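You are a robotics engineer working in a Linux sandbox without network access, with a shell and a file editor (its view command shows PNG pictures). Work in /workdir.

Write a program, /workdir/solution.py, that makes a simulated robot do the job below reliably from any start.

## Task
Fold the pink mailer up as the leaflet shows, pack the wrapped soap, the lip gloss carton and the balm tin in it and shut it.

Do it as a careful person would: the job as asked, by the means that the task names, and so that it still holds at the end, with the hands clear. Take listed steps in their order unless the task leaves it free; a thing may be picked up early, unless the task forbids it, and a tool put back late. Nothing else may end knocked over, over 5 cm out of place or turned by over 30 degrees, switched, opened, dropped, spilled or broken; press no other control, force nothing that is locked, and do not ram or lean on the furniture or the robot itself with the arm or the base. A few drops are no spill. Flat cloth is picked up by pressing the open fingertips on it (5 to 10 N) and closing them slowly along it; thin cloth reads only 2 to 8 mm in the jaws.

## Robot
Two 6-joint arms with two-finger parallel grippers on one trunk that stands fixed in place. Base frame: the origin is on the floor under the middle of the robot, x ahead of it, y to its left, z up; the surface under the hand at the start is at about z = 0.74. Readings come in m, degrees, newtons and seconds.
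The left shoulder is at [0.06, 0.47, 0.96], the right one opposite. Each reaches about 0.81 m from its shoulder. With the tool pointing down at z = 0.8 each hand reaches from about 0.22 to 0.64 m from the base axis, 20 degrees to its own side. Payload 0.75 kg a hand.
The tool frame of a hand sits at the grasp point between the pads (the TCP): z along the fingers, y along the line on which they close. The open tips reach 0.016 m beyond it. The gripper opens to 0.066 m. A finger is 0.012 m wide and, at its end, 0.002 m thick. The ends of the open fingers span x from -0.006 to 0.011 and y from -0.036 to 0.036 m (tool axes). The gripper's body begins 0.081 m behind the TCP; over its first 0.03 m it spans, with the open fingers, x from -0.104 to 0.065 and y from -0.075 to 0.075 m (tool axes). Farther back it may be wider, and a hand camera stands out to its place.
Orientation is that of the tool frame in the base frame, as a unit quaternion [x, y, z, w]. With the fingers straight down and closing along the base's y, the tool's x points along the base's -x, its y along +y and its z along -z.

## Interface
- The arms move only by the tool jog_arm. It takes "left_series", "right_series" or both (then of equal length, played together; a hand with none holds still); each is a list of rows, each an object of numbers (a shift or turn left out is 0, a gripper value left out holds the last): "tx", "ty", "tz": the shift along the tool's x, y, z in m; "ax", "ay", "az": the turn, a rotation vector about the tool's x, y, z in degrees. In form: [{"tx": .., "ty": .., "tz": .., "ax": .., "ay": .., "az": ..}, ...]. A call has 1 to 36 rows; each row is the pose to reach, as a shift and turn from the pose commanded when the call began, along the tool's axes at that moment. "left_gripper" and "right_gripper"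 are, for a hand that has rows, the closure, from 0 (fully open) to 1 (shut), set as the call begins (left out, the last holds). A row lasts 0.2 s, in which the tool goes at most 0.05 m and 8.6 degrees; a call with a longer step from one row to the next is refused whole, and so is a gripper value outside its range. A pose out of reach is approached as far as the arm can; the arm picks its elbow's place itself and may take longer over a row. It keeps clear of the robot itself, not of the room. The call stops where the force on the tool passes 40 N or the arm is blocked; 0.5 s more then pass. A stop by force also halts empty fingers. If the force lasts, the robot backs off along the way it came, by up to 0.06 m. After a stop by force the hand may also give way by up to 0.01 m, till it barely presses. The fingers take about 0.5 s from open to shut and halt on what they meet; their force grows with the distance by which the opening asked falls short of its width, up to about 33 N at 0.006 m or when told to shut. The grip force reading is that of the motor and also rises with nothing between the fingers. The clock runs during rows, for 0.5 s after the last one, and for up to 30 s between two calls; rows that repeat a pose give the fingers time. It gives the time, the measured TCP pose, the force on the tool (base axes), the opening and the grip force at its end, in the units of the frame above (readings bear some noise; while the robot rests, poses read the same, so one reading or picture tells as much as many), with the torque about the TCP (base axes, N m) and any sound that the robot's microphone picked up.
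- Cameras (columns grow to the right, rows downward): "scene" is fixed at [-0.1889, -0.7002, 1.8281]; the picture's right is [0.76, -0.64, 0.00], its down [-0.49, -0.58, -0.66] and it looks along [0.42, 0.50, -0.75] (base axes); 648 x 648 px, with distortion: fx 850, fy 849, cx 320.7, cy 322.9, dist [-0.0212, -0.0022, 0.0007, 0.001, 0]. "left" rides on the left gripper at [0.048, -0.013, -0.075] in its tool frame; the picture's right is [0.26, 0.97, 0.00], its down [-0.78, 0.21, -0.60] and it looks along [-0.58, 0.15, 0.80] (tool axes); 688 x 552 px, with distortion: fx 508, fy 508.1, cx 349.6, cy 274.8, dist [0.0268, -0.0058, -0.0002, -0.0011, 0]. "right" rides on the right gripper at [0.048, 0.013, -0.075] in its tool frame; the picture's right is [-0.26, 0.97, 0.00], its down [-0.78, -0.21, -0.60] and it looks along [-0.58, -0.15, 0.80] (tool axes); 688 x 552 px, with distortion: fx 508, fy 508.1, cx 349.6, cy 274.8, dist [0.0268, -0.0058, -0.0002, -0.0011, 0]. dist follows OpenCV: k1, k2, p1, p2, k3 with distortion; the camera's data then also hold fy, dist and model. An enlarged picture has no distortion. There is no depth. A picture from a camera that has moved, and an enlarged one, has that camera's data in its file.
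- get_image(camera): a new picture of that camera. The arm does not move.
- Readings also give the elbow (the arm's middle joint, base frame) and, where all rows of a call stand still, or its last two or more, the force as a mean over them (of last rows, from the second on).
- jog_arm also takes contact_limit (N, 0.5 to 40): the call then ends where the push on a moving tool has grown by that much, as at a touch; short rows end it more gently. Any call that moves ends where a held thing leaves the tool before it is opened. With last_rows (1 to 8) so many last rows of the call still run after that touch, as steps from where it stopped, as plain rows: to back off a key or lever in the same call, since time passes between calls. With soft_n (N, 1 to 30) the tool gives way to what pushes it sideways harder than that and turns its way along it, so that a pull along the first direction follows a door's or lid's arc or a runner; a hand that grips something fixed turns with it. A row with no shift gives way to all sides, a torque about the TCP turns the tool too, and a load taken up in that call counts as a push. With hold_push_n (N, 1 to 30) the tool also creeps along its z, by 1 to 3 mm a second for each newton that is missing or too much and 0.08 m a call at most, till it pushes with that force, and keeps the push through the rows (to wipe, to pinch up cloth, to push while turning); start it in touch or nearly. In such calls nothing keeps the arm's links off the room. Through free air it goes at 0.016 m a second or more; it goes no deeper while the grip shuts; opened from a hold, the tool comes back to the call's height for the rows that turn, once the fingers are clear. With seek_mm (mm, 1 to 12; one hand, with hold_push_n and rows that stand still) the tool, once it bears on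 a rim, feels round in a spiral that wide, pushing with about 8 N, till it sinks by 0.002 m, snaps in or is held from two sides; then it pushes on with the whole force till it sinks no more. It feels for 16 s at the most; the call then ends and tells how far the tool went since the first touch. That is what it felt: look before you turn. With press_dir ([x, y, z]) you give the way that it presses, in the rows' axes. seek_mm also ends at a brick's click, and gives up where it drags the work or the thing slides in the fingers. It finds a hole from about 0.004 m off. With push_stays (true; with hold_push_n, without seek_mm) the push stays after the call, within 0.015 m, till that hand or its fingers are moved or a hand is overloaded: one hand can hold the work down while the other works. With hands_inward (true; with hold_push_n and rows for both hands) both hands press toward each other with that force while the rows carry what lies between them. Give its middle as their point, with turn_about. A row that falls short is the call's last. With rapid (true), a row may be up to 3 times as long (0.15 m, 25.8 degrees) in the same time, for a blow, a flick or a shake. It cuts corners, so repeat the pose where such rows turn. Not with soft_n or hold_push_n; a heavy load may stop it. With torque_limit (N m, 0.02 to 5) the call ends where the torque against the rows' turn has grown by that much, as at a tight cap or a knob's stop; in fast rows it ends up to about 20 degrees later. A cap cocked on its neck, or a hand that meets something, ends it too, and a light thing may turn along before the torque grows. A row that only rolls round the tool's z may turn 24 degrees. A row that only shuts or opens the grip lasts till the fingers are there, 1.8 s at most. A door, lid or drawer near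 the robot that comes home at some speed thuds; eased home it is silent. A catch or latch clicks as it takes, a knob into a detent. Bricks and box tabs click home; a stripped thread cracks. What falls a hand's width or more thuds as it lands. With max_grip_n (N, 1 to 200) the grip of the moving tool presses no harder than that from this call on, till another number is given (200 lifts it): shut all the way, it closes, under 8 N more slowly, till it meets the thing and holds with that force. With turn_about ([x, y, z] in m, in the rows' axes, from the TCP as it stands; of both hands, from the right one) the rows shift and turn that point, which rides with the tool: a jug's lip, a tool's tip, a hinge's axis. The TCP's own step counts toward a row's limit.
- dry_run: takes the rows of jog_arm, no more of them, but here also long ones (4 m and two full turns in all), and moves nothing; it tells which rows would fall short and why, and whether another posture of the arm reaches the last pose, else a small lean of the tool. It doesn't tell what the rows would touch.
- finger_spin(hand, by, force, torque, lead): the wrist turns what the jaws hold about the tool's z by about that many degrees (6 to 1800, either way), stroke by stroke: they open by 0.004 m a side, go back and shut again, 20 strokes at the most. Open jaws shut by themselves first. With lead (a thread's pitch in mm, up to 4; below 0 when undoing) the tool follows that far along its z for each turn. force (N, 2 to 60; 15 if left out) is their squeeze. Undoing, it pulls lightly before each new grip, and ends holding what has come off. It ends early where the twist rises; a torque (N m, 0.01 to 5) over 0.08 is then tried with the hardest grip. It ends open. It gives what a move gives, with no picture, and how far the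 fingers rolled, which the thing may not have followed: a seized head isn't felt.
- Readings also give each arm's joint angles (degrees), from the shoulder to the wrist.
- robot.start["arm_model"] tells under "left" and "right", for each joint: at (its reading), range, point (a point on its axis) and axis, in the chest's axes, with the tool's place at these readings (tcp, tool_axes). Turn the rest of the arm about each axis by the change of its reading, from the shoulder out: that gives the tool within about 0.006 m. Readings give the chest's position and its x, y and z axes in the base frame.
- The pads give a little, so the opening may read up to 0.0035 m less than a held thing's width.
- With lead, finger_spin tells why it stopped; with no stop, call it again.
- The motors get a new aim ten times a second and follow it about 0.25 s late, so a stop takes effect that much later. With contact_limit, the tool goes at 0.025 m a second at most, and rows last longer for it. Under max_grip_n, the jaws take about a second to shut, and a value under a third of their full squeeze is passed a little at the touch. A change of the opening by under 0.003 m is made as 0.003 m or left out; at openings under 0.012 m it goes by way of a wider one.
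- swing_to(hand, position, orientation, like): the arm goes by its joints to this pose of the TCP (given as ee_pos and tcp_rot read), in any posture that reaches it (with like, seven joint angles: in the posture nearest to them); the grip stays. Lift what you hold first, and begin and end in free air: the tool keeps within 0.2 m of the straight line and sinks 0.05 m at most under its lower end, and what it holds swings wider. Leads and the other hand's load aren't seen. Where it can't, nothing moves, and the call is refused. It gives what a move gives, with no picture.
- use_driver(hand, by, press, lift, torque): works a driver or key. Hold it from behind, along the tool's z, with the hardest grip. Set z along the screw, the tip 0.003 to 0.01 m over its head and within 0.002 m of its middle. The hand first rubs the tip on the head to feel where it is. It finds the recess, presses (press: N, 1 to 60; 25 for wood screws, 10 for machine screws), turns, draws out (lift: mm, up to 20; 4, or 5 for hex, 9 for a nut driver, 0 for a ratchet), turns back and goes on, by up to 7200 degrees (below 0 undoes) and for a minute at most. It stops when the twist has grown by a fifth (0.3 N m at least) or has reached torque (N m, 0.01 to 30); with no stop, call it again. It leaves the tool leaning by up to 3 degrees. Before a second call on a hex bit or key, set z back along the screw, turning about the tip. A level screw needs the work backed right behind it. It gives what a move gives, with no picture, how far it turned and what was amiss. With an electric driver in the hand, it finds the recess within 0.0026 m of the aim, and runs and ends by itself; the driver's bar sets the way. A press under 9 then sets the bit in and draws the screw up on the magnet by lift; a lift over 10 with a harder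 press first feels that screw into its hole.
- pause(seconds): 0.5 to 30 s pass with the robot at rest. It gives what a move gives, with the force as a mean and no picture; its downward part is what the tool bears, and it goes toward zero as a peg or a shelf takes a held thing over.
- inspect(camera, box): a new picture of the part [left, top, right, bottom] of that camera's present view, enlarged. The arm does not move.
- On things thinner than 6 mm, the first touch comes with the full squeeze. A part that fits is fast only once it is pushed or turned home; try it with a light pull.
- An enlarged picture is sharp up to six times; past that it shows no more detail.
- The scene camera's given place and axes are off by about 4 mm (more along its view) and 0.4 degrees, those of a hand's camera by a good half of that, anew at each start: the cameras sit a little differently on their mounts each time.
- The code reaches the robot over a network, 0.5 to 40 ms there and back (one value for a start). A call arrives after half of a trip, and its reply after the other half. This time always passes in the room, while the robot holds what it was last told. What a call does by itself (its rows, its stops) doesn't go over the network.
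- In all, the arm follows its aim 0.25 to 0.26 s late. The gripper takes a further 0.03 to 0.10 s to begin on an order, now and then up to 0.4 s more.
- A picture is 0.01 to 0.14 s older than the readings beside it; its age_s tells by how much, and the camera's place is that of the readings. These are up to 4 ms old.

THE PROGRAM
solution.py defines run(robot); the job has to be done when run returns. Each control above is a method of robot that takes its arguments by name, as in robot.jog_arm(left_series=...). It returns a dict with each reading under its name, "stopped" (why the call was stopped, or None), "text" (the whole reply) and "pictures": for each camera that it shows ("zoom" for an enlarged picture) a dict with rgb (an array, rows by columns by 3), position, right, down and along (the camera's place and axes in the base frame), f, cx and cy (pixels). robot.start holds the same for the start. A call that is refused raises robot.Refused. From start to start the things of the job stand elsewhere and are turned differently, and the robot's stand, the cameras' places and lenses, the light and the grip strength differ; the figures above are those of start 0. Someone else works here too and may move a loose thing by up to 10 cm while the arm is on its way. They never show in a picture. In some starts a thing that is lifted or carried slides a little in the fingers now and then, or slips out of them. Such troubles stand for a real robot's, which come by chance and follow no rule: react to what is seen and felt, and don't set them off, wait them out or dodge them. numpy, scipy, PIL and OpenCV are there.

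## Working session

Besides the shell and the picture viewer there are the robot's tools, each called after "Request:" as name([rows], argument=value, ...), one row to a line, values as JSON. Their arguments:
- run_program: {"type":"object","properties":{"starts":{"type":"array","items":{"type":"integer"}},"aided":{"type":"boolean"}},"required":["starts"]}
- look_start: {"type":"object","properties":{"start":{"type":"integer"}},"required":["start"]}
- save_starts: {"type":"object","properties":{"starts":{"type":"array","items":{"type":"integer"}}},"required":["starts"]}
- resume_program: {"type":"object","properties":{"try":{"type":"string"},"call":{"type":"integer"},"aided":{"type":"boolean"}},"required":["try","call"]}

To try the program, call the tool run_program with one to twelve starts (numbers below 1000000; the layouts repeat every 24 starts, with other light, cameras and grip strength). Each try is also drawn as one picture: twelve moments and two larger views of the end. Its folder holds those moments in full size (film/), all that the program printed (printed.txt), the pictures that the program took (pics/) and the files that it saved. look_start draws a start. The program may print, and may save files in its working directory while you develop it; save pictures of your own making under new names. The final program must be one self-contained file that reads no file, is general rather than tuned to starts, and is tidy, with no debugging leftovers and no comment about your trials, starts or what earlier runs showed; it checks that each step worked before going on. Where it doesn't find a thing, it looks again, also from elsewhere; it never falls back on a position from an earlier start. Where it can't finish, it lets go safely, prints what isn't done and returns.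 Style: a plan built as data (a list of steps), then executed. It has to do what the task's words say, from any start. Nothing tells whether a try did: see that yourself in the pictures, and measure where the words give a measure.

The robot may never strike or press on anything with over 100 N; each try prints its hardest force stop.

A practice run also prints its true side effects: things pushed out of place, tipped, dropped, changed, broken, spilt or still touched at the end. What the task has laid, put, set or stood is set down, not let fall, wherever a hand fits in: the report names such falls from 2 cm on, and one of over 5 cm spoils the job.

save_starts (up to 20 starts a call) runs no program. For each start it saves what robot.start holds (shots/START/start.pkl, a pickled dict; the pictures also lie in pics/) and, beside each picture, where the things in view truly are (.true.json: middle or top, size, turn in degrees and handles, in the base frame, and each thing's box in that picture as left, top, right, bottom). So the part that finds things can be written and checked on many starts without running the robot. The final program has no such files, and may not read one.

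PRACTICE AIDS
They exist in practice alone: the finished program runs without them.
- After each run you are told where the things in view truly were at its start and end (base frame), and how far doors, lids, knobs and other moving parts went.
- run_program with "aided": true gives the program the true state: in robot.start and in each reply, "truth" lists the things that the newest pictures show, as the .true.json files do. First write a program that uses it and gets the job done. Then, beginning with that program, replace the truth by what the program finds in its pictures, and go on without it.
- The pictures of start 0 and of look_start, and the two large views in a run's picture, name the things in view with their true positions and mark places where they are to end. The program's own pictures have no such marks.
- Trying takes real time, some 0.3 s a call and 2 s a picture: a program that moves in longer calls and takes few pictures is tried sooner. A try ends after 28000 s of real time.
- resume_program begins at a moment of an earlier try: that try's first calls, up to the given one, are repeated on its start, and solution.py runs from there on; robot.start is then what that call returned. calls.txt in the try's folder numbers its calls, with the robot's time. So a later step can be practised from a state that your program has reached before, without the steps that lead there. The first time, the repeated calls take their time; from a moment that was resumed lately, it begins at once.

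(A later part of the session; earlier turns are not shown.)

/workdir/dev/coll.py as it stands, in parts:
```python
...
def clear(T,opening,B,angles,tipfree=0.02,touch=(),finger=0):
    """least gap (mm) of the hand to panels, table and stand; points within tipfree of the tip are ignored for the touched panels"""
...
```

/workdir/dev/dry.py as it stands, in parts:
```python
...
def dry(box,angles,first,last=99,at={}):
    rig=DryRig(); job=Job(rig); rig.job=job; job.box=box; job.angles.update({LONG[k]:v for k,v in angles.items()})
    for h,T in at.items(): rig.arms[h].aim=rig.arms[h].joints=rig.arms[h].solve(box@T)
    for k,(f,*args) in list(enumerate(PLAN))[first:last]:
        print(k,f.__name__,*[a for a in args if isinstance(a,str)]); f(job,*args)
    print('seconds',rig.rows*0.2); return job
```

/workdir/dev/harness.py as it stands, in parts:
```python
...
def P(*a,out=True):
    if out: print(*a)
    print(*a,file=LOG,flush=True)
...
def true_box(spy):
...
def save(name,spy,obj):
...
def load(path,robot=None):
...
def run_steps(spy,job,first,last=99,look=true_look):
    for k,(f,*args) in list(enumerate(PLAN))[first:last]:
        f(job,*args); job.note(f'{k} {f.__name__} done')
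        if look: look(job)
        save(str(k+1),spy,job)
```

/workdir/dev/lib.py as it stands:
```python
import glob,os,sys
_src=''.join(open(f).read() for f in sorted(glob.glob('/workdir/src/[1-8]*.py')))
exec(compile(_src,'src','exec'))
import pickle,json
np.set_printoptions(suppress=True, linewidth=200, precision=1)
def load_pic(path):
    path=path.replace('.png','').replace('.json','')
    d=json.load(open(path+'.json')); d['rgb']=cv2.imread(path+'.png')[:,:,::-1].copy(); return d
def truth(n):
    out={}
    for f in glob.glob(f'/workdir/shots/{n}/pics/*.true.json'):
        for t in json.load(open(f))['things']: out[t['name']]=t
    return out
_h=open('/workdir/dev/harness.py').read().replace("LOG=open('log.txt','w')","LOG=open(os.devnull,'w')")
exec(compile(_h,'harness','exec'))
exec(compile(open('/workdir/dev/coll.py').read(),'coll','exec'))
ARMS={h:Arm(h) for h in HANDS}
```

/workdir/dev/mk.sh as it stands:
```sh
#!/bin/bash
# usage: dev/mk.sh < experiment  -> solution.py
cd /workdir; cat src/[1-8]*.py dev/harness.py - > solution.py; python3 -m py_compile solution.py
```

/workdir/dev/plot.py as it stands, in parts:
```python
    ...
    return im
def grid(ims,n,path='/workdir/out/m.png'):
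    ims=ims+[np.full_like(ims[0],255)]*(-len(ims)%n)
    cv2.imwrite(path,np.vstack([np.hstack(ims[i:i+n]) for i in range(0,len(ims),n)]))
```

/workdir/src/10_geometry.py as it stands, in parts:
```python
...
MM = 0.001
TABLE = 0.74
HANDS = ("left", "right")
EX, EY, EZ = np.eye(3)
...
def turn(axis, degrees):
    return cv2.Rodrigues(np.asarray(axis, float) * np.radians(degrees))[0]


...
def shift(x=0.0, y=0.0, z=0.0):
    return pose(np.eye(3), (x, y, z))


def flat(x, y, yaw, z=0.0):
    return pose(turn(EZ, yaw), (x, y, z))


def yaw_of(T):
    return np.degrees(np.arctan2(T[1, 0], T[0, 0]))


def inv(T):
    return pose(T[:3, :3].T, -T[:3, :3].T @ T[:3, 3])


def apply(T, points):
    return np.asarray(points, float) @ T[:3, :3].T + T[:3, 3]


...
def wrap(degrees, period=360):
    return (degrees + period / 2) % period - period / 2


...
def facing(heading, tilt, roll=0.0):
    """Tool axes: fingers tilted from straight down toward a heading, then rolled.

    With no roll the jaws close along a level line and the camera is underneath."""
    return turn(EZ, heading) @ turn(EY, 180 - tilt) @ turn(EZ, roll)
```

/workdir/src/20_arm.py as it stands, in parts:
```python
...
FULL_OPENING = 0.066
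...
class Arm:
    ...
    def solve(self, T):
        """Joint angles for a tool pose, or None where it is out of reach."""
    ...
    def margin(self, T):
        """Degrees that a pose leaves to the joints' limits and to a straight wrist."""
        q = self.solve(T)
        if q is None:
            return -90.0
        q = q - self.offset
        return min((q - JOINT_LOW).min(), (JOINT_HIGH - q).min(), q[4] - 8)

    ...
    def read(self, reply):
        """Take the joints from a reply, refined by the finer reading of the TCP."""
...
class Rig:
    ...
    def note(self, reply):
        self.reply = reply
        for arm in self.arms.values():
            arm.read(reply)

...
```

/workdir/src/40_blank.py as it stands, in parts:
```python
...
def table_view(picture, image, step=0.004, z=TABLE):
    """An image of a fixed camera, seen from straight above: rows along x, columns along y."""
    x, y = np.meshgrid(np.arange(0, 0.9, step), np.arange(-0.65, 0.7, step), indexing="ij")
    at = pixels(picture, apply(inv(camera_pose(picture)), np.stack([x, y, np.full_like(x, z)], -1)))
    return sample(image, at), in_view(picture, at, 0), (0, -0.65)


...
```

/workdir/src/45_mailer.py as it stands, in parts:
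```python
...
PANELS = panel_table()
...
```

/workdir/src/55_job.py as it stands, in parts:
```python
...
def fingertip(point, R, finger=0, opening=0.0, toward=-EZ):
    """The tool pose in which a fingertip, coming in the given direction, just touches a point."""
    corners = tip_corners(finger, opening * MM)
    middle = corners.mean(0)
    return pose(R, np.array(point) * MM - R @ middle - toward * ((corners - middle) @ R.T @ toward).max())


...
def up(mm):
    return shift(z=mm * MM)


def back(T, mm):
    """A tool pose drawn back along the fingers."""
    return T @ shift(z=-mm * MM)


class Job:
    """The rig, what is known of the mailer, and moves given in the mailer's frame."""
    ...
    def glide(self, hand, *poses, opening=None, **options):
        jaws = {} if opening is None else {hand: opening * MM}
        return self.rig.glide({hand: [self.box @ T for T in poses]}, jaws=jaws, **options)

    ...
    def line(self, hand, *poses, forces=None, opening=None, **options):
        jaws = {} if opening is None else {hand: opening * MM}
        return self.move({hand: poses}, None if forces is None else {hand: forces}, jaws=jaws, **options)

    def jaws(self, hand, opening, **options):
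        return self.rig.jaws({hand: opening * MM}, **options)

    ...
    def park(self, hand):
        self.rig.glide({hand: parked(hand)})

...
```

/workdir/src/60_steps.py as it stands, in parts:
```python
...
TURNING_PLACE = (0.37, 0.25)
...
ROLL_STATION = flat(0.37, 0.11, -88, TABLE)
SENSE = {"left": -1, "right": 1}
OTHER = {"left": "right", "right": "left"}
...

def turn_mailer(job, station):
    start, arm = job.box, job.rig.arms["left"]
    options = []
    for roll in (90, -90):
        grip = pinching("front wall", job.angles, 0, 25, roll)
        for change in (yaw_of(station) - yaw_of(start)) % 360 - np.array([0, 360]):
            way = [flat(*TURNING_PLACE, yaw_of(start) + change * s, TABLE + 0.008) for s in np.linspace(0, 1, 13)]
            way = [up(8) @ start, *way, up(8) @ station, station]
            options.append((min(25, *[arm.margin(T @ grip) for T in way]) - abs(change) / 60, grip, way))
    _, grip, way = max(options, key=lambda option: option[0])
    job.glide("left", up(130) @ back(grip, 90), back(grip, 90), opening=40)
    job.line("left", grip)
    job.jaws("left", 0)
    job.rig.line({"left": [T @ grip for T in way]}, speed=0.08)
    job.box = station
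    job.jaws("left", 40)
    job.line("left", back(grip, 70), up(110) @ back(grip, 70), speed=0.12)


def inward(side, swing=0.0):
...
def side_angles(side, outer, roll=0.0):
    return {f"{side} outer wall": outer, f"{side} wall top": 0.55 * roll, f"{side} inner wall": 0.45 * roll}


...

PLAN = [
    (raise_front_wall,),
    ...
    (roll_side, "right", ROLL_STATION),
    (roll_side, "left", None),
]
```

```bash
cd /workdir; ls runs/046_start9 runs/046_start9/film runs/046_start9/pics; cat runs/046_start9/printed.txt | tail -50; python3 -c "
import json
d=json.load(open('/workdir/shots/9/pics/000_scene.true.json'))
for t in d['things']: print(t)
" | cut -c1-420
```

```text
runs/046_start9:
calls.txt
ck_8.pkl
ck_9.pkl
film
film.png
log.txt
pics
printed.txt
solution.py

runs/046_start9/film:
00_482s.png
01_482s.png
02_482s.png
03_507s.png
04_534s.png
05_562s.png
06_562s.png
07_592s.png
08_623s.png
09_636s.png
10_636s.png
11_636s.png

runs/046_start9/pics:
242_scene.json
242_scene.png
289_scene.json
289_scene.png
333_scene.json
333_scene.png
#193 lifted l:m[-0 -0 -1] op2 r:m[ 4 -3 -1] op0 box(-1,-2,-0,z27,t9) bw=87 fw=70 l=1 lbe=88 lfe=91 llwi=20 low=2 lwto=1 rbe=87 rfe=91
#196 down l:m[-2 -0 -1] op2 r:m[0 0 2] op0 box(-0,-1,-0,z1,t0) fw=91 low=1 riw=8 row=15 rwto=9
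#197 50 l:m[-2 -0 -1] op2 r:m[ 0 -2  4] op0 box(1,-1,-0,z1,t0) rlwi=-1 row=43
#198 90 l:m[-2 -0 -1] op2 r:m[ 1 -3  2] op0 box(1,-1,-0,z1,t0) rbe=89 row=83
#201 moved l:m[-4  3  0] op2 r:m[-1 -2  2] op0 box(-4,3,0,z1,t0) fw=91 riw=5 rwto=5
#204 open l:m[-4  3  0] op2 r:m[ 0 -2  3] op66 box(-4,3,0,z1,t0) rbe=90 row=90
#205 60 l:m[-4  3 -0] op2 r:m[ 1 -3 -1] op66 box(-3,3,0,z1,t0) riw=14 rwto=43
#206 100 l:m[-4  3 -0] op2 r:m[ 5 -3 -6] op66 box(-3,3,0,z1,t0) riw=11 row=89 rwto=97
#207 115 l:m[-4  3 -0] op2 r:m[ 4 -2 -3] op56 box(-3,3,0,z0,t0) rfe=90 riw=23 row=88 rwto=98
#210 alone l:m[ 1  0 -1] op30 r:m[ 3 -2 -5] op56 box(-1,2,0,z0,t0) 
#216 shut l:m[-1  2  2] op30 r:m[-1 -2  7] op9 box(0,4,0,z1,t0) fw=87 riw=109 row=90 rwto=71
NOTE 220 ['heard: click, click']
#220 14 l:m[-1  2  3] op30 r:m[-0 -1  4] op9 box(0,5,0,z1,t0) bw=87 riw=100 rwto=81
#224 24 l:m[-1  2  4] op30 r:m[ 1 -4 -4] op9 box(2,-1,0,z1,t0) riw=97 rwto=83
#231 ridge l:m[-1  2  4] op30 r:m[ 3 -1 -2] op0 box(3,-2,0,z4,t2) riw=85 rwto=95
#233 7 roll_side done l:m[-1  2  5] op30 r:m[ 1 -2 -1] op0 box(8,-2,-1,z1,t0) 
CK 8 234
#238 lifted l:m[-1  2  5] op30 r:m[ 1 -1  1] op2 box(1,-2,-0,z21,t11) 
#241 down l:m[ 1 -1 -1] op0 r:m[ 2 -3 -2] op2 box(1,-3,-0,z0,t0) fw=90 liw=8 low=15 lwto=9 rwto=94
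#242 50 l:m[ 0 -1  0] op0 r:m[ 2 -3 -2] op2 box(1,-3,-0,z0,t0) low=42
#243 90 l:m[-2 -0 -1] op0 r:m[ 3 -2 -2] op2 box(2,-1,-1,z1,t0) bw=85 l=-6 lbe=89 liw=2 llwi=76 low=86 lwto=3
#246 open l:m[0 1 3] op65 r:m[ 3 -1 -2] op2 box(3,-0,-2,z1,t0) bw=86 l=-4 lbe=90 liw=5 llwi=104 low=90 lwto=6
#247 60 l:m[-0  0 -0] op66 r:m[ 3 -1 -2] op2 box(3,-0,-2,z0,t0) liw=14 llwi=163 lwto=42
#248 100 l:m[-2 -0 -2] op66 r:m[ 3 -1 -2] op2 box(3,-0,-2,z0,t0) bw=88 l=-1 liw=11 llwi=85 lwto=90
#249 115 l:m[-3 -0 -1] op56 r:m[ 3 -1 -2] op2 box(3,-0,-2,z0,t0) liw=30 low=87
#252 alone l:m[-2 -1 -3] op56 r:m[ 1 -2 -1] op30 box(2,-1,-1,z0,t0) liw=28 lwto=92
#258 shut l:m[5 2 7] op9 r:m[ 3 -2 -1] op30 box(2,3,-0,z1,t0) l=0 liw=108 llwi=73 low=90 lwto=72
NOTE 262 ['heard: click, click']
#262 14 l:m[3 2 9] op9 r:m[ 3 -3 -1] op30 box(1,3,-0,z0,t0) bw=89 liw=100 lwto=80
#266 24 l:m[2 1 9] op9 r:m[ 4 -3 -1] op30 box(-0,5,-0,z0,t0) liw=99 lwto=81
#273 ridge l:m[ 0  0 -0] op0 r:m[ 4 -4 -1] op30 box(2,7,-0,z1,t0) liw=94 lwto=85
#275 8 roll_side done l:m[ 1  1 -0] op0 r:m[ 4 -4 -0] op30 box(0,7,1,z0,t0) 
CK 9 276
{'name': 'pink mailer', 'centre': [0.357, 0.155, 0.741], 'size': [0.186, 0.118, 0.003], 'yaw': -78.0, 'tilt': 0, 'foot_top_z': [0.74, 0.743], 'box': [189, 235, 280, 320]}
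{'name': 'wrapped soap', 'centre': [0.314, -0.269, 0.755], 'size': [0.075, 0.048, 0.018], 'yaw': 53.0, 'tilt': 0, 'foot_top_z': [0.746, 0.764], 'box': [310, 441, 350, 493]}
{'name': 'pink mailer inside', 'top': [0.361, 0.156, 0.743], 'size': [0.142, 0.091], 'yaw': -78.0}
{'name': 'lip gloss carton', 'centre': [0.381, -0.32, 0.755], 'size': [0.095, 0.022, 0.018], 'yaw': 53.0, 'tilt': 0, 'foot_top_z': [0.746, 0.764], 'box': [375, 444, 399, 509]}
{'name': 'balm tin', 'centre': [0.445, -0.369, 0.754], 'size': [0.048, 0.048, 0.017], 'yaw': 53.0, 'tilt': 0, 'foot_top_z': [0.746, 0.763], 'box': [424, 467, 458, 501]}
{'name': 'project board', 'centre': [0.381, -0.32, 0.743], 'size': [0.14, 0.26, 0.006], 'yaw': 53.0, 'tilt': 0, 'foot_top_z': [0.74, 0.746], 'box': [292, 426, 477, 538]}
{'name': 'pink mailer right front ear', 'centre': [0.294, 0.023, 0.741], 'handles': [[0.303, 0.003, 0.741]], 'moves': 'turns', 'axis': [-0.98, -0.21, 0.0], 'pivot': [0.287, 0.048, 0.741], 'now': -0.0, 'shut_open': [90.0, 0.0]}
{'name': 'pink mailer front wall', 'centre': [0.269, 0.136, 0.741], 'moves': 'turns', 'axis': [-0.21, 0.98, 0.0], 'pivot': [0.299, 0.143, 0.741], 'now': 0.0, 'shut_open': [90.0, 0.0], 'box': [160, 264, 245, 330]}
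{'name': 'pink mailer right outer wall', 'centre': [0.384, 0.033, 0.741], 'moves': 'turns', 'axis': [-0.98, -0.21, 0.0], 'pivot': [0.377, 0.064, 0.741], 'now': -0.0, 'shut_open': [90.0, 0.0], 'box': [301, 304, 325, 326]}
{'name': 'pink mailer right wall top', 'centre': [0.391, -0.001, 0.741], 'moves': 'turns', 'axis': [-0.98, -0.21, 0.0], 'pivot': [0.39, 0.002, 0.741], 'now': 0.0, 'shut_open': [90.0, 0.0], 'box': [297, 313, 325, 332]}
{'name': 'pink mailer right inner wall', 'centre': [0.398, -0.034, 0.741], 'handles': [[0.403, -0.057, 0.741]], 'moves': 'turns', 'axis': [-0.98, -0.21, 0.0], 'pivot': [0.392, -0.004, 0.741], 'now': 0.0, 'shut_open': [90.0, 0.0], 'box': [288, 315, 347, 370]}
{'name': 'pink mailer right back ear', 'centre': [0.469, 0.061, 0.741], 'handles': [[0.469, 0.039, 0.741]], 'moves': 'turns', 'axis': [-0.98, -0.21, 0.0], 'pivot': [0.465, 0.087, 0.741], 'now': 0.0, 'shut_open': [90.0, 0.0], 'box': [317, 285, 332, 307]}
{'name': 'pink mailer back wall', 'centre': [0.446, 0.174, 0.741], 'moves': 'turns', 'axis': [0.21, -0.98, 0.0], 'pivot': [0.415, 0.168, 0.741], 'now': -0.0, 'shut_open': [90.0, 0.0], 'box': [242, 221, 289, 271]}
{'name': 'pink mailer left front ear', 'centre': [0.245, 0.25, 0.741], 'handles': [[0.245, 0.271, 0.741]], 'moves': 'turns', 'axis': [0.98, 0.21, 0.0], 'pivot': [0.249, 0.224, 0.741], 'now': -0.0, 'shut_open': [90.0, 0.0], 'box': [153, 249, 188, 280]}
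{'name': 'pink mailer left outer wall', 'centre': [0.331, 0.277, 0.741], 'moves': 'turns', 'axis': [0.98, 0.21, 0.0], 'pivot': [0.337, 0.246, 0.741], 'now': -0.0, 'shut_open': [90.0, 0.0], 'box': [170, 218, 241, 263]}
{'name': 'pink mailer left wall top', 'centre': [0.323, 0.312, 0.741], 'moves': 'turns', 'axis': [0.98, 0.21, 0.0], 'pivot': [0.324, 0.308, 0.741], 'now': 0.0, 'shut_open': [90.0, 0.0], 'box': [170, 220, 213, 244]}
```

View /workdir/runs/046_start9/pics/333_scene.png

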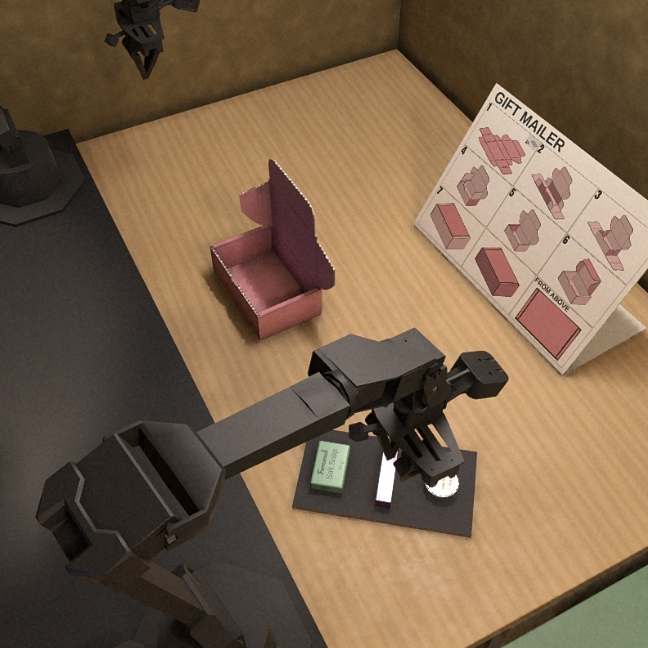

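```bash
cd /workdir; python3 -c "
import json
d=json.load(open('/workdir/runs/046_start9/pics/333_scene.json'))
print({k:v for k,v in d.items()})
" | cut -c1-900; ls start0/pics; python3 - <<'E'
exec(open('/workdir/dev/lib.py').read())
for n in range(24):
    t=truth(n)
    def f(k):
        x=t.get(k); return f"({x['centre'][0]:.3f},{x['centre'][1]:.3f},{x['yaw']:.0f})" if x else None
    print(n,f('pink mailer'),f('wrapped soap'),f('lip gloss carton'),f('balm tin'),[k for k in t if not k.startswith('pink') and k not in('wrapped soap','lip gloss carton','balm tin','project board')])
E
```

```text
{'position': [0.0354, -0.8003, 1.8178], 'right': [0.8954, -0.4453, 0.0], 'down': [-0.344, -0.6918, -0.6348], 'along': [0.2827, 0.5684, -0.7727], 'f': 810.8, 'cx': 320.7, 'cy': 322.9, 'fy': 809.8, 'dist': [-0.0212, -0.0022, 0.0007, 0.001, 0], 'model': 'radial', 'age_s': 0.029}
000_left.json
000_left.png
000_right.json
000_right.png
000_scene.json
000_scene.png
0 (0.354,0.098,-117) (0.373,-0.420,-180) (0.372,-0.335,-180) None []
1 (0.353,0.077,-77) (0.440,-0.227,-4) (0.434,-0.311,-4) (0.429,-0.391,-4) []
2 (0.410,0.280,-64) (0.594,-0.215,-133) (0.531,-0.157,-133) (0.472,-0.103,-133) []
3 (0.409,0.287,-56) (0.451,-0.255,170) (0.465,-0.171,170) (0.478,-0.092,170) []
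4 (0.365,0.237,-61) (0.398,-0.297,-158) (0.366,-0.218,-158) (0.336,-0.144,-158) []
5 (0.300,0.141,-105) (0.333,-0.195,17) (0.358,-0.277,17) (0.382,-0.353,17) []
6 (0.371,0.141,-87) (0.431,-0.163,86) (0.515,-0.168,86) (0.595,-0.174,86) []
7 (0.384,0.160,-77) (0.448,-0.159,28) (0.487,-0.234,28) (0.525,-0.305,28) []
8 (0.320,0.160,-73) (0.311,-0.167,88) (0.396,-0.169,88) (0.476,-0.171,88) []
9 (0.357,0.155,-78) (0.314,-0.269,53) (0.381,-0.320,53) (0.445,-0.369,53) []
10 (0.323,0.198,-59) (0.316,-0.311,111) (0.395,-0.280,111) (0.470,-0.251,111) []
11 (0.411,0.129,-59) (0.376,-0.249,81) (0.459,-0.263,81) (0.538,-0.275,81) []
12 (0.287,0.268,-61) (0.372,-0.256,-158) (0.340,-0.178,-158) (0.310,-0.103,-158) []
13 (0.290,0.147,-63) (0.430,-0.395,-161) (0.403,-0.315,-161) (0.378,-0.239,-161) []
14 (0.355,0.141,-57) (0.459,-0.294,-169) (0.442,-0.210,-169) (0.426,-0.132,-169) []
15 (0.423,0.230,-83) (0.425,-0.290,146) (0.472,-0.220,146) (0.517,-0.154,146) []
16 (0.413,0.206,-87) (0.414,-0.184,61) (0.488,-0.226,61) (0.558,-0.265,61) []
17 (0.310,0.118,-72) (0.472,-0.223,-87) (0.387,-0.227,-87) (0.307,-0.231,-87) []
18 (0.364,0.239,-71) (0.375,-0.087,10) (0.391,-0.171,10) (0.405,-0.249,10) []
19 (0.379,0.194,-74) (0.501,-0.342,-179) (0.500,-0.257,-179) (0.499,-0.177,-179) []
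20 (0.360,0.107,-114) (0.487,-0.348,-174) (0.478,-0.263,-174) (0.469,-0.184,-174) []
21 (0.281,0.200,-64) (0.323,-0.161,92) (0.408,-0.158,92) (0.488,-0.155,92) []
22 (0.311,0.230,-59) (0.297,-0.197,79) (0.381,-0.212,79) (0.459,-0.227,79) []
23 (0.301,0.061,-92) (0.335,-0.257,99) (0.419,-0.244,99) (0.498,-0.231,99) []
```

```bash
cd /workdir; python3 - <<'E'
exec(open('/workdir/dev/lib.py').read())
ims=[]
for n in (2,6,16,11,15,7,18,3):
    p=load_pic(f'/workdir/shots/{n}/pics/000_scene')
    v,s,c=table_view(p,p['rgb'],0.003)
    v=(v*s[...,None])[::-1,::-1].copy()
    for x in np.arange(0.1,0.9,0.1): cv2.line(v,(0,int(v.shape[0]-x/0.003)),(12,int(v.shape[0]-x/0.003)),(255,255,0),1)
    cv2.line(v,(0,int(v.shape[0]-0.63/0.003)),(450,int(v.shape[0]-0.63/0.003)),(0,255,0),1)
    cv2.line(v,(int(0.7/0.003),0),(int(0.7/0.003),300),(0,255,0),1)
    cv2.putText(v,str(n),(5,20),0,0.7,(255,255,255),2)
    ims.append(v[:260,30:430])
cv2.imwrite('out/m.png',np.vstack([np.hstack(ims[:4]),np.hstack(ims[4:])])[:,:,::-1])
E
```

```text
(no output)
```

View /workdir/out/m.png

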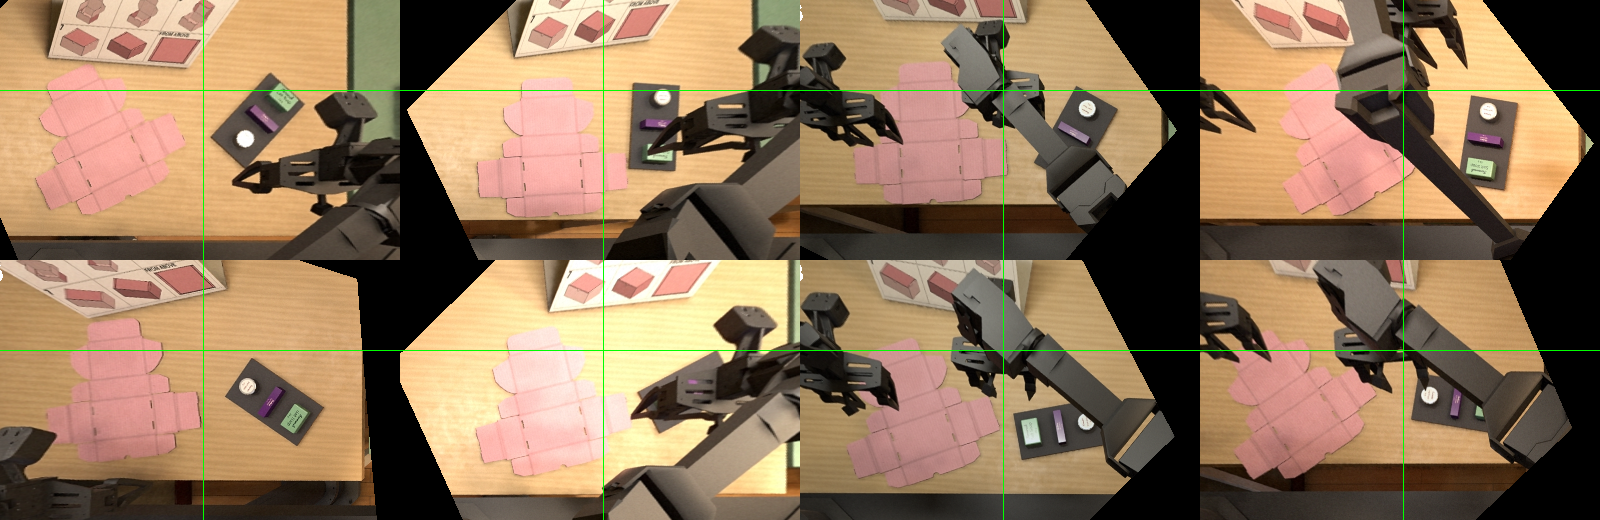

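```bash
cd /workdir; cat > /tmp/a.py <<'E'
exec(open('/workdir/dev/lib.py').read())
A={n:0.0 for n in PANELS if n!='floor'}
for s in HANDS: A.update(side_angles(s,90,180)); A.update({f'{s} front ear':90,f'{s} back ear':90})
A.update({'front wall':90,'back wall':90,'left lid wing':45})
R=ARMS['right']
def H(u,v,tilt,lean,z=9):
    return fingertip((u,v,z),turn(EY,lean)@facing(90,tilt,0))
for st in ((0.35,0.10,-27),(0.35,0.10,-35),(0.36,0.11,-27),(0.34,0.095,-27)):
  B=flat(*st,TABLE)
  for tilt in (22,26,30):
    out=[]
    for u,v,lean,op in ((-41,8,12,56),(41,8,-12,56),(0,8,0,30)):
        T=B@H(u,v,tilt,lean)
        Ts=[T,B@up(40)@H(u*0.6,v,tilt,lean),B@up(90)@H(u*.5,v,tilt,0)]
        out.append((round(min(R.margin(t) for t in Ts)),clear(T,op*MM,B,A)))
    print(st,tilt,out)
E
python3 /tmp/a.py
```

```text
(0.35, 0.1, -27) 22 [(7, (np.float64(0.0), 'block/l')), (7, (np.float64(0.0), 'block/l')), (8, (np.float64(0.0), 'block/l'))]
(0.35, 0.1, -27) 26 [(10, (np.float64(0.0), 'block/l')), (10, (np.float64(0.0), 'block/l')), (10, (np.float64(0.0), 'block/l'))]
(0.35, 0.1, -27) 30 [(12, (np.float64(0.0), 'c1/lwto')), (12, (np.float64(0.0), 'c-1/rwto')), (13, (np.float64(3.9), 'cam/fw'))]
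(0.35, 0.1, -35) 22 [(7, (np.float64(0.0), 'block/l')), (7, (np.float64(0.0), 'block/l')), (7, (np.float64(0.0), 'block/l'))]
(0.35, 0.1, -35) 26 [(10, (np.float64(0.0), 'block/l')), (10, (np.float64(0.0), 'block/l')), (10, (np.float64(0.0), 'block/l'))]
(0.35, 0.1, -35) 30 [(12, (np.float64(0.0), 'c1/lwto')), (12, (np.float64(0.0), 'c-1/rwto')), (12, (np.float64(3.9), 'cam/fw'))]
(0.36, 0.11, -27) 22 [(3, (np.float64(0.0), 'block/l')), (3, (np.float64(0.0), 'block/l')), (3, (np.float64(0.0), 'block/l'))]
(0.36, 0.11, -27) 26 [(7, (np.float64(0.0), 'block/l')), (7, (np.float64(0.0), 'block/l')), (7, (np.float64(0.0), 'block/l'))]
(0.36, 0.11, -27) 30 [(9, (np.float64(0.0), 'c1/lwto')), (9, (np.float64(0.0), 'c-1/rwto')), (10, (np.float64(3.9), 'cam/fw'))]
(0.34, 0.095, -27) 22 [(9, (np.float64(0.0), 'block/l')), (9, (np.float64(0.0), 'block/l')), (10, (np.float64(0.0), 'block/l'))]
(0.34, 0.095, -27) 26 [(12, (np.float64(0.0), 'block/l')), (12, (np.float64(0.0), 'block/l')), (12, (np.float64(0.0), 'block/l'))]
(0.34, 0.095, -27) 30 [(14, (np.float64(0.0), 'c1/lwto')), (14, (np.float64(0.0), 'c-1/rwto')), (14, (np.float64(3.9), 'cam/fw'))]
```

```bash
cd /workdir; cat > /tmp/a.py <<'E'
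exec(open('/workdir/dev/lib.py').read())
A={n:0.0 for n in PANELS if n!='floor'}
for s in HANDS: A.update(side_angles(s,90,180)); A.update({f'{s} front ear':90,f'{s} back ear':90})
A.update({'front wall':90,'back wall':90,'left lid wing':45})
R=ARMS['right']
def H(u,v,tilt,lean,z=13,hd=90):
    return fingertip((u,v,z),turn(EY,lean)@facing(hd,tilt,0))
B=flat(0.35,0.10,-27,TABLE)
for u,op in ((-41,54),(-34,54),(-28,54),(-20,54),(41,54),(0,28),(45,28)):
  res=[]
  for tilt in (26,29,32,35):
    for v in (-8,0,6,12):
      for lean in (0,6,12,18):
        T=B@H(u,v,tilt,-np.sign(u)*lean); c=clear(T,op*MM,B,A,tipfree=0.03,touch=('floor',))
        res.append((float(c[0]),c[1],tilt,v,lean,round(R.margin(T))))
  print(u,op,sorted(res)[::-1][:3], 'nolean',max(r for r in res if r[4]==0))
E
python3 /tmp/a.py
```

```text
-41 54 [(2.5, 'f1/liw', 29, 6, 12, 13), (2.4, 'c-1/fw', 26, 0, 12, 12), (0.8, 'c1/lwto', 32, 12, 12, 13)] nolean (0.0, 'f1/lfe', 35, 12, 0, 14)
-34 54 [(3.3, 'c-1/fw', 29, 6, 12, 13), (2.4, 'c-1/fw', 26, 0, 12, 12), (2.3, 'c1/liw', 26, 0, 6, 13)] nolean (0.0, 'f1/liw', 35, 12, 0, 14)
-28 54 [(5.3, 'block/l', 29, 6, 6, 13), (4.1, 'block/l', 26, 0, 6, 13), (3.3, 'c-1/fw', 29, 6, 12, 13)] nolean (2.6, 'c1/liw', 35, 12, 0, 14)
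-20 54 [(5.3, 'block/l', 29, 6, 6, 13), (5.3, 'block/l', 29, 6, 0, 13), (5.0, 'c-1/fw', 32, 6, 0, 14)] nolean (5.3, 'block/l', 29, 6, 0, 13)
41 54 [(2.5, 'f-1/riw', 29, 6, 12, 13), (2.4, 'c1/fw', 26, 0, 12, 12), (0.9, 'rail/fw', 26, 0, 18, 12)] nolean (0.0, 'f-1/rfe', 35, 12, 0, 14)
0 28 [(5.3, 'block/l', 29, 6, 18, 13), (5.3, 'block/l', 29, 6, 12, 13), (5.3, 'block/l', 29, 6, 6, 13)] nolean (5.3, 'block/l', 29, 6, 0, 13)
45 28 [(4.2, 'cam/fw', 29, 6, 12, 13), (3.5, 'c-1/riw', 26, 0, 6, 13), (3.2, 'c-1/riw', 29, 6, 6, 13)] nolean (0.0, 'f-1/riw', 32, 12, 0, 13)
```

```bash
cd /workdir; python3 - <<'E'
s=open('src/60_steps.py').read()
s=s.replace('''PLAN = [''','''ITEMS = {  # width across the jaws (mm), squeeze (N), where it is lowered and where it is let go (u, mm)
    "soap": (48, 12, -22, -24), "carton": (22, 6, 30, -8), "tin": (48, 12, 30, 32)}
PACKING_TILT, GRIP_HEIGHT = 29, 11


def pack(job, item):
    width, squeeze, lowered, left_at = ITEMS[item]
    rig, arm = job.rig, job.rig.arms["right"]
    x, y, yaw = job.find(item)

    def grasp(heading, height=0):
        return flat(x, y, heading, TABLE) @ fingertip((4, 0, GRIP_HEIGHT + height), facing(0, PACKING_TILT))
    bearing = np.degrees(np.arctan2(y - arm.shoulder[1], x - arm.shoulder[0]))
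    headings = (bearing + np.arange(-90, 91, 15)) if item == "tin" else (yaw, yaw + 180)
    heading = max(headings, key=lambda h: min(30, arm.margin(grasp(h)), arm.margin(grasp(h, 90))) - abs(wrap(h - yaw, 180)) / 3
                  - abs(wrap(h - bearing)) / 30)
    rig.glide({"right": [grasp(heading, 120), grasp(heading, 50)]}, jaws={"right": FULL_OPENING})
    rig.line({"right": grasp(heading)}, free=True)
    job.jaws("right", 0, max_grip_n=squeeze, wait=7)
    job.note("gripped")
    rig.line({"right": grasp(heading, 35)})

    def inside(u, height):
        return fingertip((u, 6, 12 + height), turn(EY, -u / 5) @ facing(90, PACKING_TILT))
    rig.glide({"right": [grasp(heading, 85), job.box @ inside(0, 85)]})
    job.note("over")
    job.line("right", inside(lowered, 60), inside(lowered, 3), inside(left_at, 0), speed=0.04)
    job.note("down")
    job.jaws("right", width + 7, max_grip_n=200)
    job.line("right", inside(left_at, 25), inside(0, 110), speed=0.08)
    job.note("out")


PLAN = [''')
s=s.replace('''    (roll_side, "left", None),
''','''    (roll_side, "left", None),
    (turn_mailer, PACKING_STATION),
    (pack, "soap"),
    (pack, "carton"),
    (pack, "tin"),
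''')
s=s.replace('''SENSE = {''','''PACKING_STATION = flat(0.35, 0.10, -27, TABLE)
SENSE = {''')
s=s.replace('''def turn_mailer(job, station):
    start, arm = job.box, job.rig.arms["left"]''','''def turn_mailer(job, station):
    start, arm = job.box, job.rig.arms["left"]
    place = TURNING_PLACE if job.angles["left outer wall"] < 45 else (start[:2, 3] + station[:2, 3]) / 2''')
s=s.replace("flat(*TURNING_PLACE, yaw_of","flat(*place, yaw_of")
open('src/60_steps.py','w').write(s)
h=open('dev/harness.py').read()
h+='''
ITEM_NAMES={'soap':'wrapped soap','carton':'lip gloss carton','tin':'balm tin'}
def true_find(job,item):
    spy=job.rig.robot; spy.get_image(camera='scene'); t=spy.T[ITEM_NAMES[item]]
    return t['centre'][0],t['centre'][1],t['yaw']+90*0
def items_in_box(job):
    spy=job.rig.robot; spy.get_image(camera='scene'); B=true_box(spy)
    for k,n in ITEM_NAMES.items():
        t=spy.now.get(n)
        if t: P(k,(apply(inv(B),t['centre'])*1000).round(),round(wrap(t['yaw']-yaw_of(B))),t['tilt'])
if not hasattr(Job,'find'): Job.find=true_find
'''
open('dev/harness.py','w').write(h)
E
cat > /tmp/t.py <<'E'
exec(open('/workdir/dev/dry.py').read()); save=lambda *a:0
t=truth(9); Job.find=lambda j,i:(*t[ITEM_NAMES[i]]['centre'][:2],t[ITEM_NAMES[i]]['yaw'])
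dry(ROLL_STATION,dict(bw=90,fw=90,llwi=72,lfe=90,lbe=90,rfe=90,rbe=90,low=90,row=90,lwto=90,rwto=90,liw=90,riw=90),9,13)
E
python3 /tmp/t.py; python3 -c "
exec(open('/workdir/dev/lib.py').read())
t=truth(9);print(t['wrapped soap'])
spy_job=load('046_start9/ck_9.pkl'); print(spy_job.rig.C)"
```

```text
9 turn_mailer
  turn_mailer:65 l n16     block/rlwi=0@13 block/l=3@13
10 pack soap
  pack:219 r n21 free margin 2(jS@20)   
  pack:220 r n5 free margin 2(jS@0)  jump 15 f-1/board=-14@4 f1/board=6@2
  pack:223 r n4  margin 2(jS@3)   f-1/board=3@1
  pack:227 r n31 free margin 3(jS@0) hands 0  block/tuf=6@30
  pack:229 r n12   hands 0  cam/fw=6@11 block/l=5@9 block/tuf=5@1
  pack:232 r n8   hands 0  block/tuf=5@1 block/l=5@1
11 pack carton
  pack:219 r n24 free margin 11(jS@23) hands 1  
  pack:220 r n5 free margin 9(jS@4)   f-1/board=-14@4
  pack:223 r n4  margin 9(jS@1)   f-1/board=3@1
  pack:227 r n24 free  hands 0  block/tuf=6@23
  pack:229 r n17   hands 0  block/l=5@12 block/tuf=5@0
  pack:232 r n8   hands 0  block/tuf=5@3 block/l=5@1
12 pack tin
  pack:219 r n23 free  hands 1  
  pack:220 r n5 free    f-1/board=-14@4 f1/board=6@2
  pack:223 r n4     f-1/board=3@1
  pack:227 r n23 free  hands 1  block/tuf=6@22
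  pack:229 r n13   hands 0  cam/fw=5@12 block/l=5@12 block/tuf=5@0
  pack:232 r n8   hands 0  block/tuf=5@5 block/l=5@1
seconds 85.60000000000001
{'name': 'wrapped soap', 'centre': [0.314, -0.269, 0.755], 'size': [0.075, 0.048, 0.018], 'yaw': 53.0, 'tilt': 0, 'foot_top_z': [0.746, 0.764]}
[[ 1.  0.  0. -0.]
 [-0.  1.  0.  0.]
 [ 0.  0.  1.  0.]
 [ 0.  0.  0.  1.]]
```

```bash
cd /workdir; python3 - <<'E'
s=open('src/60_steps.py').read()
a=s.index('    def grasp(heading, height=0):'); b=s.index('    job.note("out")')
s=s[:a]+'''    def grasp(heading, tilt, height=0):
        return flat(x, y, heading, TABLE) @ fingertip((4, 0, GRIP_HEIGHT + height), facing(0, tilt))

    def merit(heading, tilt):
        margin = min(16, *[arm.margin(grasp(heading, tilt, height)) for height in (0, 40, 120)])
        return margin + tilt / 2 - abs(wrap(heading - yaw, 180)) / 15 - abs(arm.solve(grasp(heading, tilt))[5]) / 40 if margin > 0 else -99
    headings = yaw + (np.arange(0, 360, 15) if item == "tin" else np.array([0, 180]))
    heading, tilt = max(((h, t) for h in headings for t in PACKING_TILT - np.array([0, 5, 10])), key=lambda way: merit(*way))
    rig.glide({"right": [grasp(heading, tilt, 120), grasp(heading, tilt, 50)]}, jaws={"right": FULL_OPENING})
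    rig.line({"right": grasp(heading, tilt)}, free=True)
    job.jaws("right", 0, max_grip_n=squeeze, wait=7)
    job.note("gripped")
    rig.line({"right": grasp(heading, tilt, 35)})

    def inside(u, height, v=6):
        return fingertip((u, v, 12 + height + 0.6 * (PACKING_TILT - tilt)), turn(EY, -u / 5) @ facing(90, PACKING_TILT))
    rig.glide({"right": [grasp(heading, tilt, 85), job.box @ inside(0, 85, -30)]})
    job.note("over")
    job.line("right", inside(lowered, 70), inside(lowered, 3), inside(left_at, 0), speed=0.04)
    job.note("down")
    job.jaws("right", width + 7, max_grip_n=200)
    job.line("right", inside(left_at, 25), inside(0, 80), inside(0, 120, -40), speed=0.08)
'''+s[b:]
s=s.replace('''    job.line("left", back(grip, 70), up(110) @ back(grip, 70), speed=0.12)
''','''    job.line("left", back(grip, 70), up(110) @ back(grip, 70), speed=0.12)
    job.park("left")
''')
s=s.replace('''job.glide("left", up(130) @ back(grip, 90), back(grip, 90), opening=40)''','''job.glide("left", up(130) @ shift(y=-0.04) @ back(grip, 90), back(grip, 90), opening=40)''')
open('src/60_steps.py','w').write(s)
E
python3 /tmp/t.py
```

```text
9 turn_mailer
  turn_mailer:65 l n16     block/rlwi=0@13 block/l=3@13
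  turn_mailer>park:-3 l n19 free    f1/tuf=0@2
10 pack soap
  pack:222 r n21 free margin 2(jS@20)   
  pack:223 r n5 free margin 2(jS@0)  jump 15 f-1/board=-14@4 f1/board=6@2
  pack:226 r n4  margin 2(jS@3)   f-1/board=3@1
  pack:230 r n28 free margin 3(jS@1)   
  pack:232 r n16     cam/fw=6@15 block/l=5@11 block/tuf=5@9
  pack:235 r n10     block/tuf=5@1 block/l=5@1
11 pack carton
  pack:222 r n21 free margin 11(jS@20)   
  pack:223 r n5 free margin 9(jS@4)   f-1/board=-14@4
  pack:226 r n4  margin 9(jS@1)   f-1/board=3@1
  pack:230 r n21 free margin 11(jS@0)   
  pack:232 r n20     block/l=5@15 block/tuf=5@7
  pack:235 r n10     block/tuf=5@3 block/l=5@1
12 pack tin
  pack:223 r n5 free    f-1/board=-14@4
  pack:226 r n4     f-1/board=3@1
  pack:232 r n16     cam/fw=5@15 block/l=5@15 block/tuf=5@7
  pack:235 r n10     block/tuf=5@3 block/l=5@1
seconds 91.4
```

```bash
cd /workdir; python3 - <<'E'
s=open('src/60_steps.py').read()
s=s.replace("np.array([0, 5, 10])","np.array([0, 7, 14, 21])").replace("margin + tilt / 2 -","margin + tilt / 3 -")
s=s.replace("12 + height + 0.6 * (PACKING_TILT - tilt))","12 + height)").replace("grasp(heading, tilt, 35)","grasp(heading, tilt, 40)")
s=s.replace("job.box @ inside(0, 85, -30)","job.box @ inside(0, 90, -30)").replace("inside(lowered, 70)","inside(lowered, 80)")
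s=s.replace("up(110) @ back(grip, 70), speed=0.12)","up(160) @ shift(y=-0.03) @ back(grip, 70), speed=0.12)")
open('src/60_steps.py','w').write(s)
E
python3 /tmp/t.py | grep -v board; dev/mk.sh <<'E'
def run(robot):
    spy,job=load('046_start9/ck_9.pkl',robot); run_steps(spy,job,9,13); items_in_box(job); job.park('right'); items_in_box(job); save('packed',spy,job)
E
```

```text
9 turn_mailer
  turn_mailer:65 l n16     block/rlwi=0@13 block/l=3@13
10 pack soap
  pack:232 r n17     cam/fw=6@16 block/l=5@12 block/tuf=5@12
  pack:235 r n10     block/tuf=5@1 block/l=5@1
11 pack carton
  pack:232 r n21     block/l=5@14 block/tuf=5@8
  pack:235 r n10     block/tuf=5@3 block/l=5@1
12 pack tin
  pack:232 r n17     cam/fw=5@16 block/l=5@14 block/tuf=5@8
  pack:235 r n10     block/tuf=5@3 block/l=5@1
seconds 87.0
```

Request:
resume_program(try="046_start9", call=276, aided=true)

```text
start 9: the program ran to its end; ended at 734 s after 41 calls; force stops 0; side effects: none; picture: runs/047_start9/film.png
truly, at the start (base frame, m): pink mailer middle [0.357, 0.155, 0.741], turned -78.0 degrees; wrapped soap middle [0.314, -0.269, 0.755], turned 53.0 degrees; pink mailer inside top [0.361, 0.156, 0.743], turned -78.0 degrees; lip gloss carton middle [0.381, -0.32, 0.755], turned 53.0 degrees; balm tin middle [0.445, -0.369, 0.754], turned 53.0 degrees; project board middle [0.381, -0.32, 0.743], turned 53.0 degrees; pink mailer right front ear middle [0.294, 0.023, 0.741], turned to -0.0 degrees (shut 90.0, open 0.0); pink mailer front wall middle [0.269, 0.136, 0.741], turned to 0.0 degrees (shut 90.0, open 0.0); pink mailer right outer wall middle [0.384, 0.033, 0.741], turned to -0.0 degrees (shut 90.0, open 0.0); pink mailer right wall top middle [0.391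, -0.001, 0.741], turned to 0.0 degrees (shut 90.0, open 0.0); pink mailer right inner wall middle [0.398, -0.034, 0.741], turned to 0.0 degrees (shut 90.0, open 0.0); pink mailer right back ear middle [0.469, 0.061, 0.741], turned to 0.0 degrees (shut 90.0, open 0.0); pink mailer back wall middle [0.446, 0.174, 0.741], turned to -0.0 degrees (shut 90.0, open 0.0); pink mailer left front ear middle [0.245, 0.25, 0.741], turned to -0.0 degrees (shut 90.0, open 0.0); pink mailer left outer wall middle [0.331, 0.277, 0.741], turned to -0.0 degrees (shut 90.0, open 0.0); pink mailer left wall top middle [0.323, 0.312, 0.741], turned to 0.0 degrees (shut 90.0, open 0.0)
truly, at the end (base frame, m): pink mailer middle [0.351, 0.105, 0.741], turned -27.0 degrees; wrapped soap middle [0.306, 0.124, 0.752], turned 63.0 degrees; pink mailer inside top [0.353, 0.109, 0.743], turned -27.0 degrees; lip gloss carton middle [0.384, -0.322, 0.755], turned 51.0 degrees; balm tin middle [0.376, 0.087, 0.751], turned 47.0 degrees; project board middle [0.381, -0.32, 0.743], turned 53.0 degrees; pink mailer tuck flap middle [0.378, 0.158, 0.947], turned to 0.1 degrees (shut 90.0, open 0.0); pink mailer left lid wing middle [0.289, 0.178, 0.862], turned to 72.4 degrees (shut 90.0, open 0.0); pink mailer lid middle [0.378, 0.158, 0.862], turned to 0.9 degrees (shut 90.0, open 0.0); pink mailer left back ear middle [0.286, 0.175, 0.772], turned to 89.5 degrees (shut 90.0, open 0.0); pink mailer left wall top middle [0.271, 0.146, 0.805], turned to 85.5 degrees (shut 90.0, open 0.0); pink mailer back wall middle [0.378, 0.158, 0.773], turned to 89.5 degrees (shut 90.0, open 0.0); pink mailer left outer wall middle [0.268, 0.147, 0.773], turned to 89.6 degrees (shut 90.0, open 0.0); pink mailer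 left inner wall middle [0.274, 0.144, 0.774], turned to 93.8 degrees (shut 90.0, open 0.0); pink mailer right lid wing middle [0.472, 0.111, 0.863], turned to -1.2 degrees (shut 90.0, open 0.0)
truly, parts that move: pink mailer right front ear turns from 90 (shut) to 0 (open) degrees: -0 at the start, -0 to 91.2 on the way, 89.5 at the end; pink mailer front wall turns from 90 (shut) to 0 (open) degrees: 0 at the start, 0 to 91.8 on the way, 90.2 at the end; pink mailer right outer wall turns from 90 (shut) to 0 (open) degrees: -0 at the start, -0 to 90.4 on the way, 89.6 at the end; pink mailer right wall top turns from 90 (shut) to 0 (open) degrees: 0 at the start, 0 to 98.1 on the way, 93.7 at the end; pink mailer right inner wall turns from 90 (shut) to 0 (open) degrees: 0 at the start, 0 to 109.6 on the way, 85.6 at the end; pink mailer right back ear turns from 90 (shut) to 0 (open) degrees: 0 at the start, 0 to 90.1 on the way, 89.5 at the end; pink mailer back wall turns from 90 (shut) to 0 (open) degrees: -0 at the start, -0 to 89.5 on the way, 89.5 at the end; pink mailer left front ear turns from 90 (shut) to 0 (open) degrees: -0 at the start, -0 to 90.9 on the way, 89.5 at the end
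#283 9 turn_mailer done l:m[ 0  2 -0] op40 r:m[-2 -5  0] op30 box(0,1,-1,z0,t0) bw=89 l=1 lbe=90 liw=94 llwi=72 low=90 lwto=86 rlwi=-1
CK 10 284
#288 gripped l:m[-0  2 -1] op40 r:m[-0 -0 -1] op47 box(0,1,0,z0,t0) fw=90 riw=86 row=90 rwto=94
#290 over l:m[-1  2 -0] op40 r:m[ 0 -2 -1] op47 box(0,1,0,z0,t0) 
#291 down l:m[-1  2 -0] op40 r:m[-1 -0  3] op48 box(0,1,0,z0,t0) 
#293 out l:m[-1  2 -0] op40 r:m[-1 -2  1] op54 box(0,1,0,z0,t0) 
#293 10 pack done l:m[-1  2 -0] op40 r:m[-1 -2  1] op54 box(0,1,0,z0,t0) 
CK 11 294
#298 gripped l:m[-1  2  0] op40 r:m[-0 -1 -2] op37 box(0,0,-0,z0,t0) 
#300 over l:m[-1  2  0] op40 r:m[ 1 -2  0] op0 box(0,0,-0,z0,t0) 
#301 down l:m[-1  2  1] op40 r:m[ 2 -1  2] op0 box(-1,-0,-0,z0,t0) 
#303 out l:m[-1  2  1] op40 r:m[-0 -1  1] op29 box(-3,-0,-0,z0,t0) 
#303 11 pack done l:m[-1  2  1] op40 r:m[-0 -1  1] op29 box(-3,-0,-0,z0,t0) 
CK 12 304
#308 gripped l:m[-1  2  2] op40 r:m[ 1  0 -1] op46 box(-0,-0,-0,z0,t0) 
#310 over l:m[-1  2  2] op40 r:m[ 0 -2  0] op46 box(-0,-0,-0,z0,t0) 
#311 down l:m[-1  2  2] op40 r:m[-1 -1  1] op46 box(-0,-0,-0,z0,t0) 
#313 out l:m[-1  2  2] op40 r:m[-1 -2  1] op55 box(-0,-0,-0,z0,t0) 
#313 12 pack done l:m[-1  2  2] op40 r:m[-1 -2  1] op55 box(-0,-0,-0,z0,t0) 
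CK 13 314
soap [-49.  -4.  12.] 90 0
carton [ 221. -367.   15.] 78 0
tin [30. -5. 11.] 74 0
soap [-49.  -3.  12.] 90 0
carton [ 223. -365.   15.] 78 0
tin [30. -5. 11.] 74 0
CK packed 317
```

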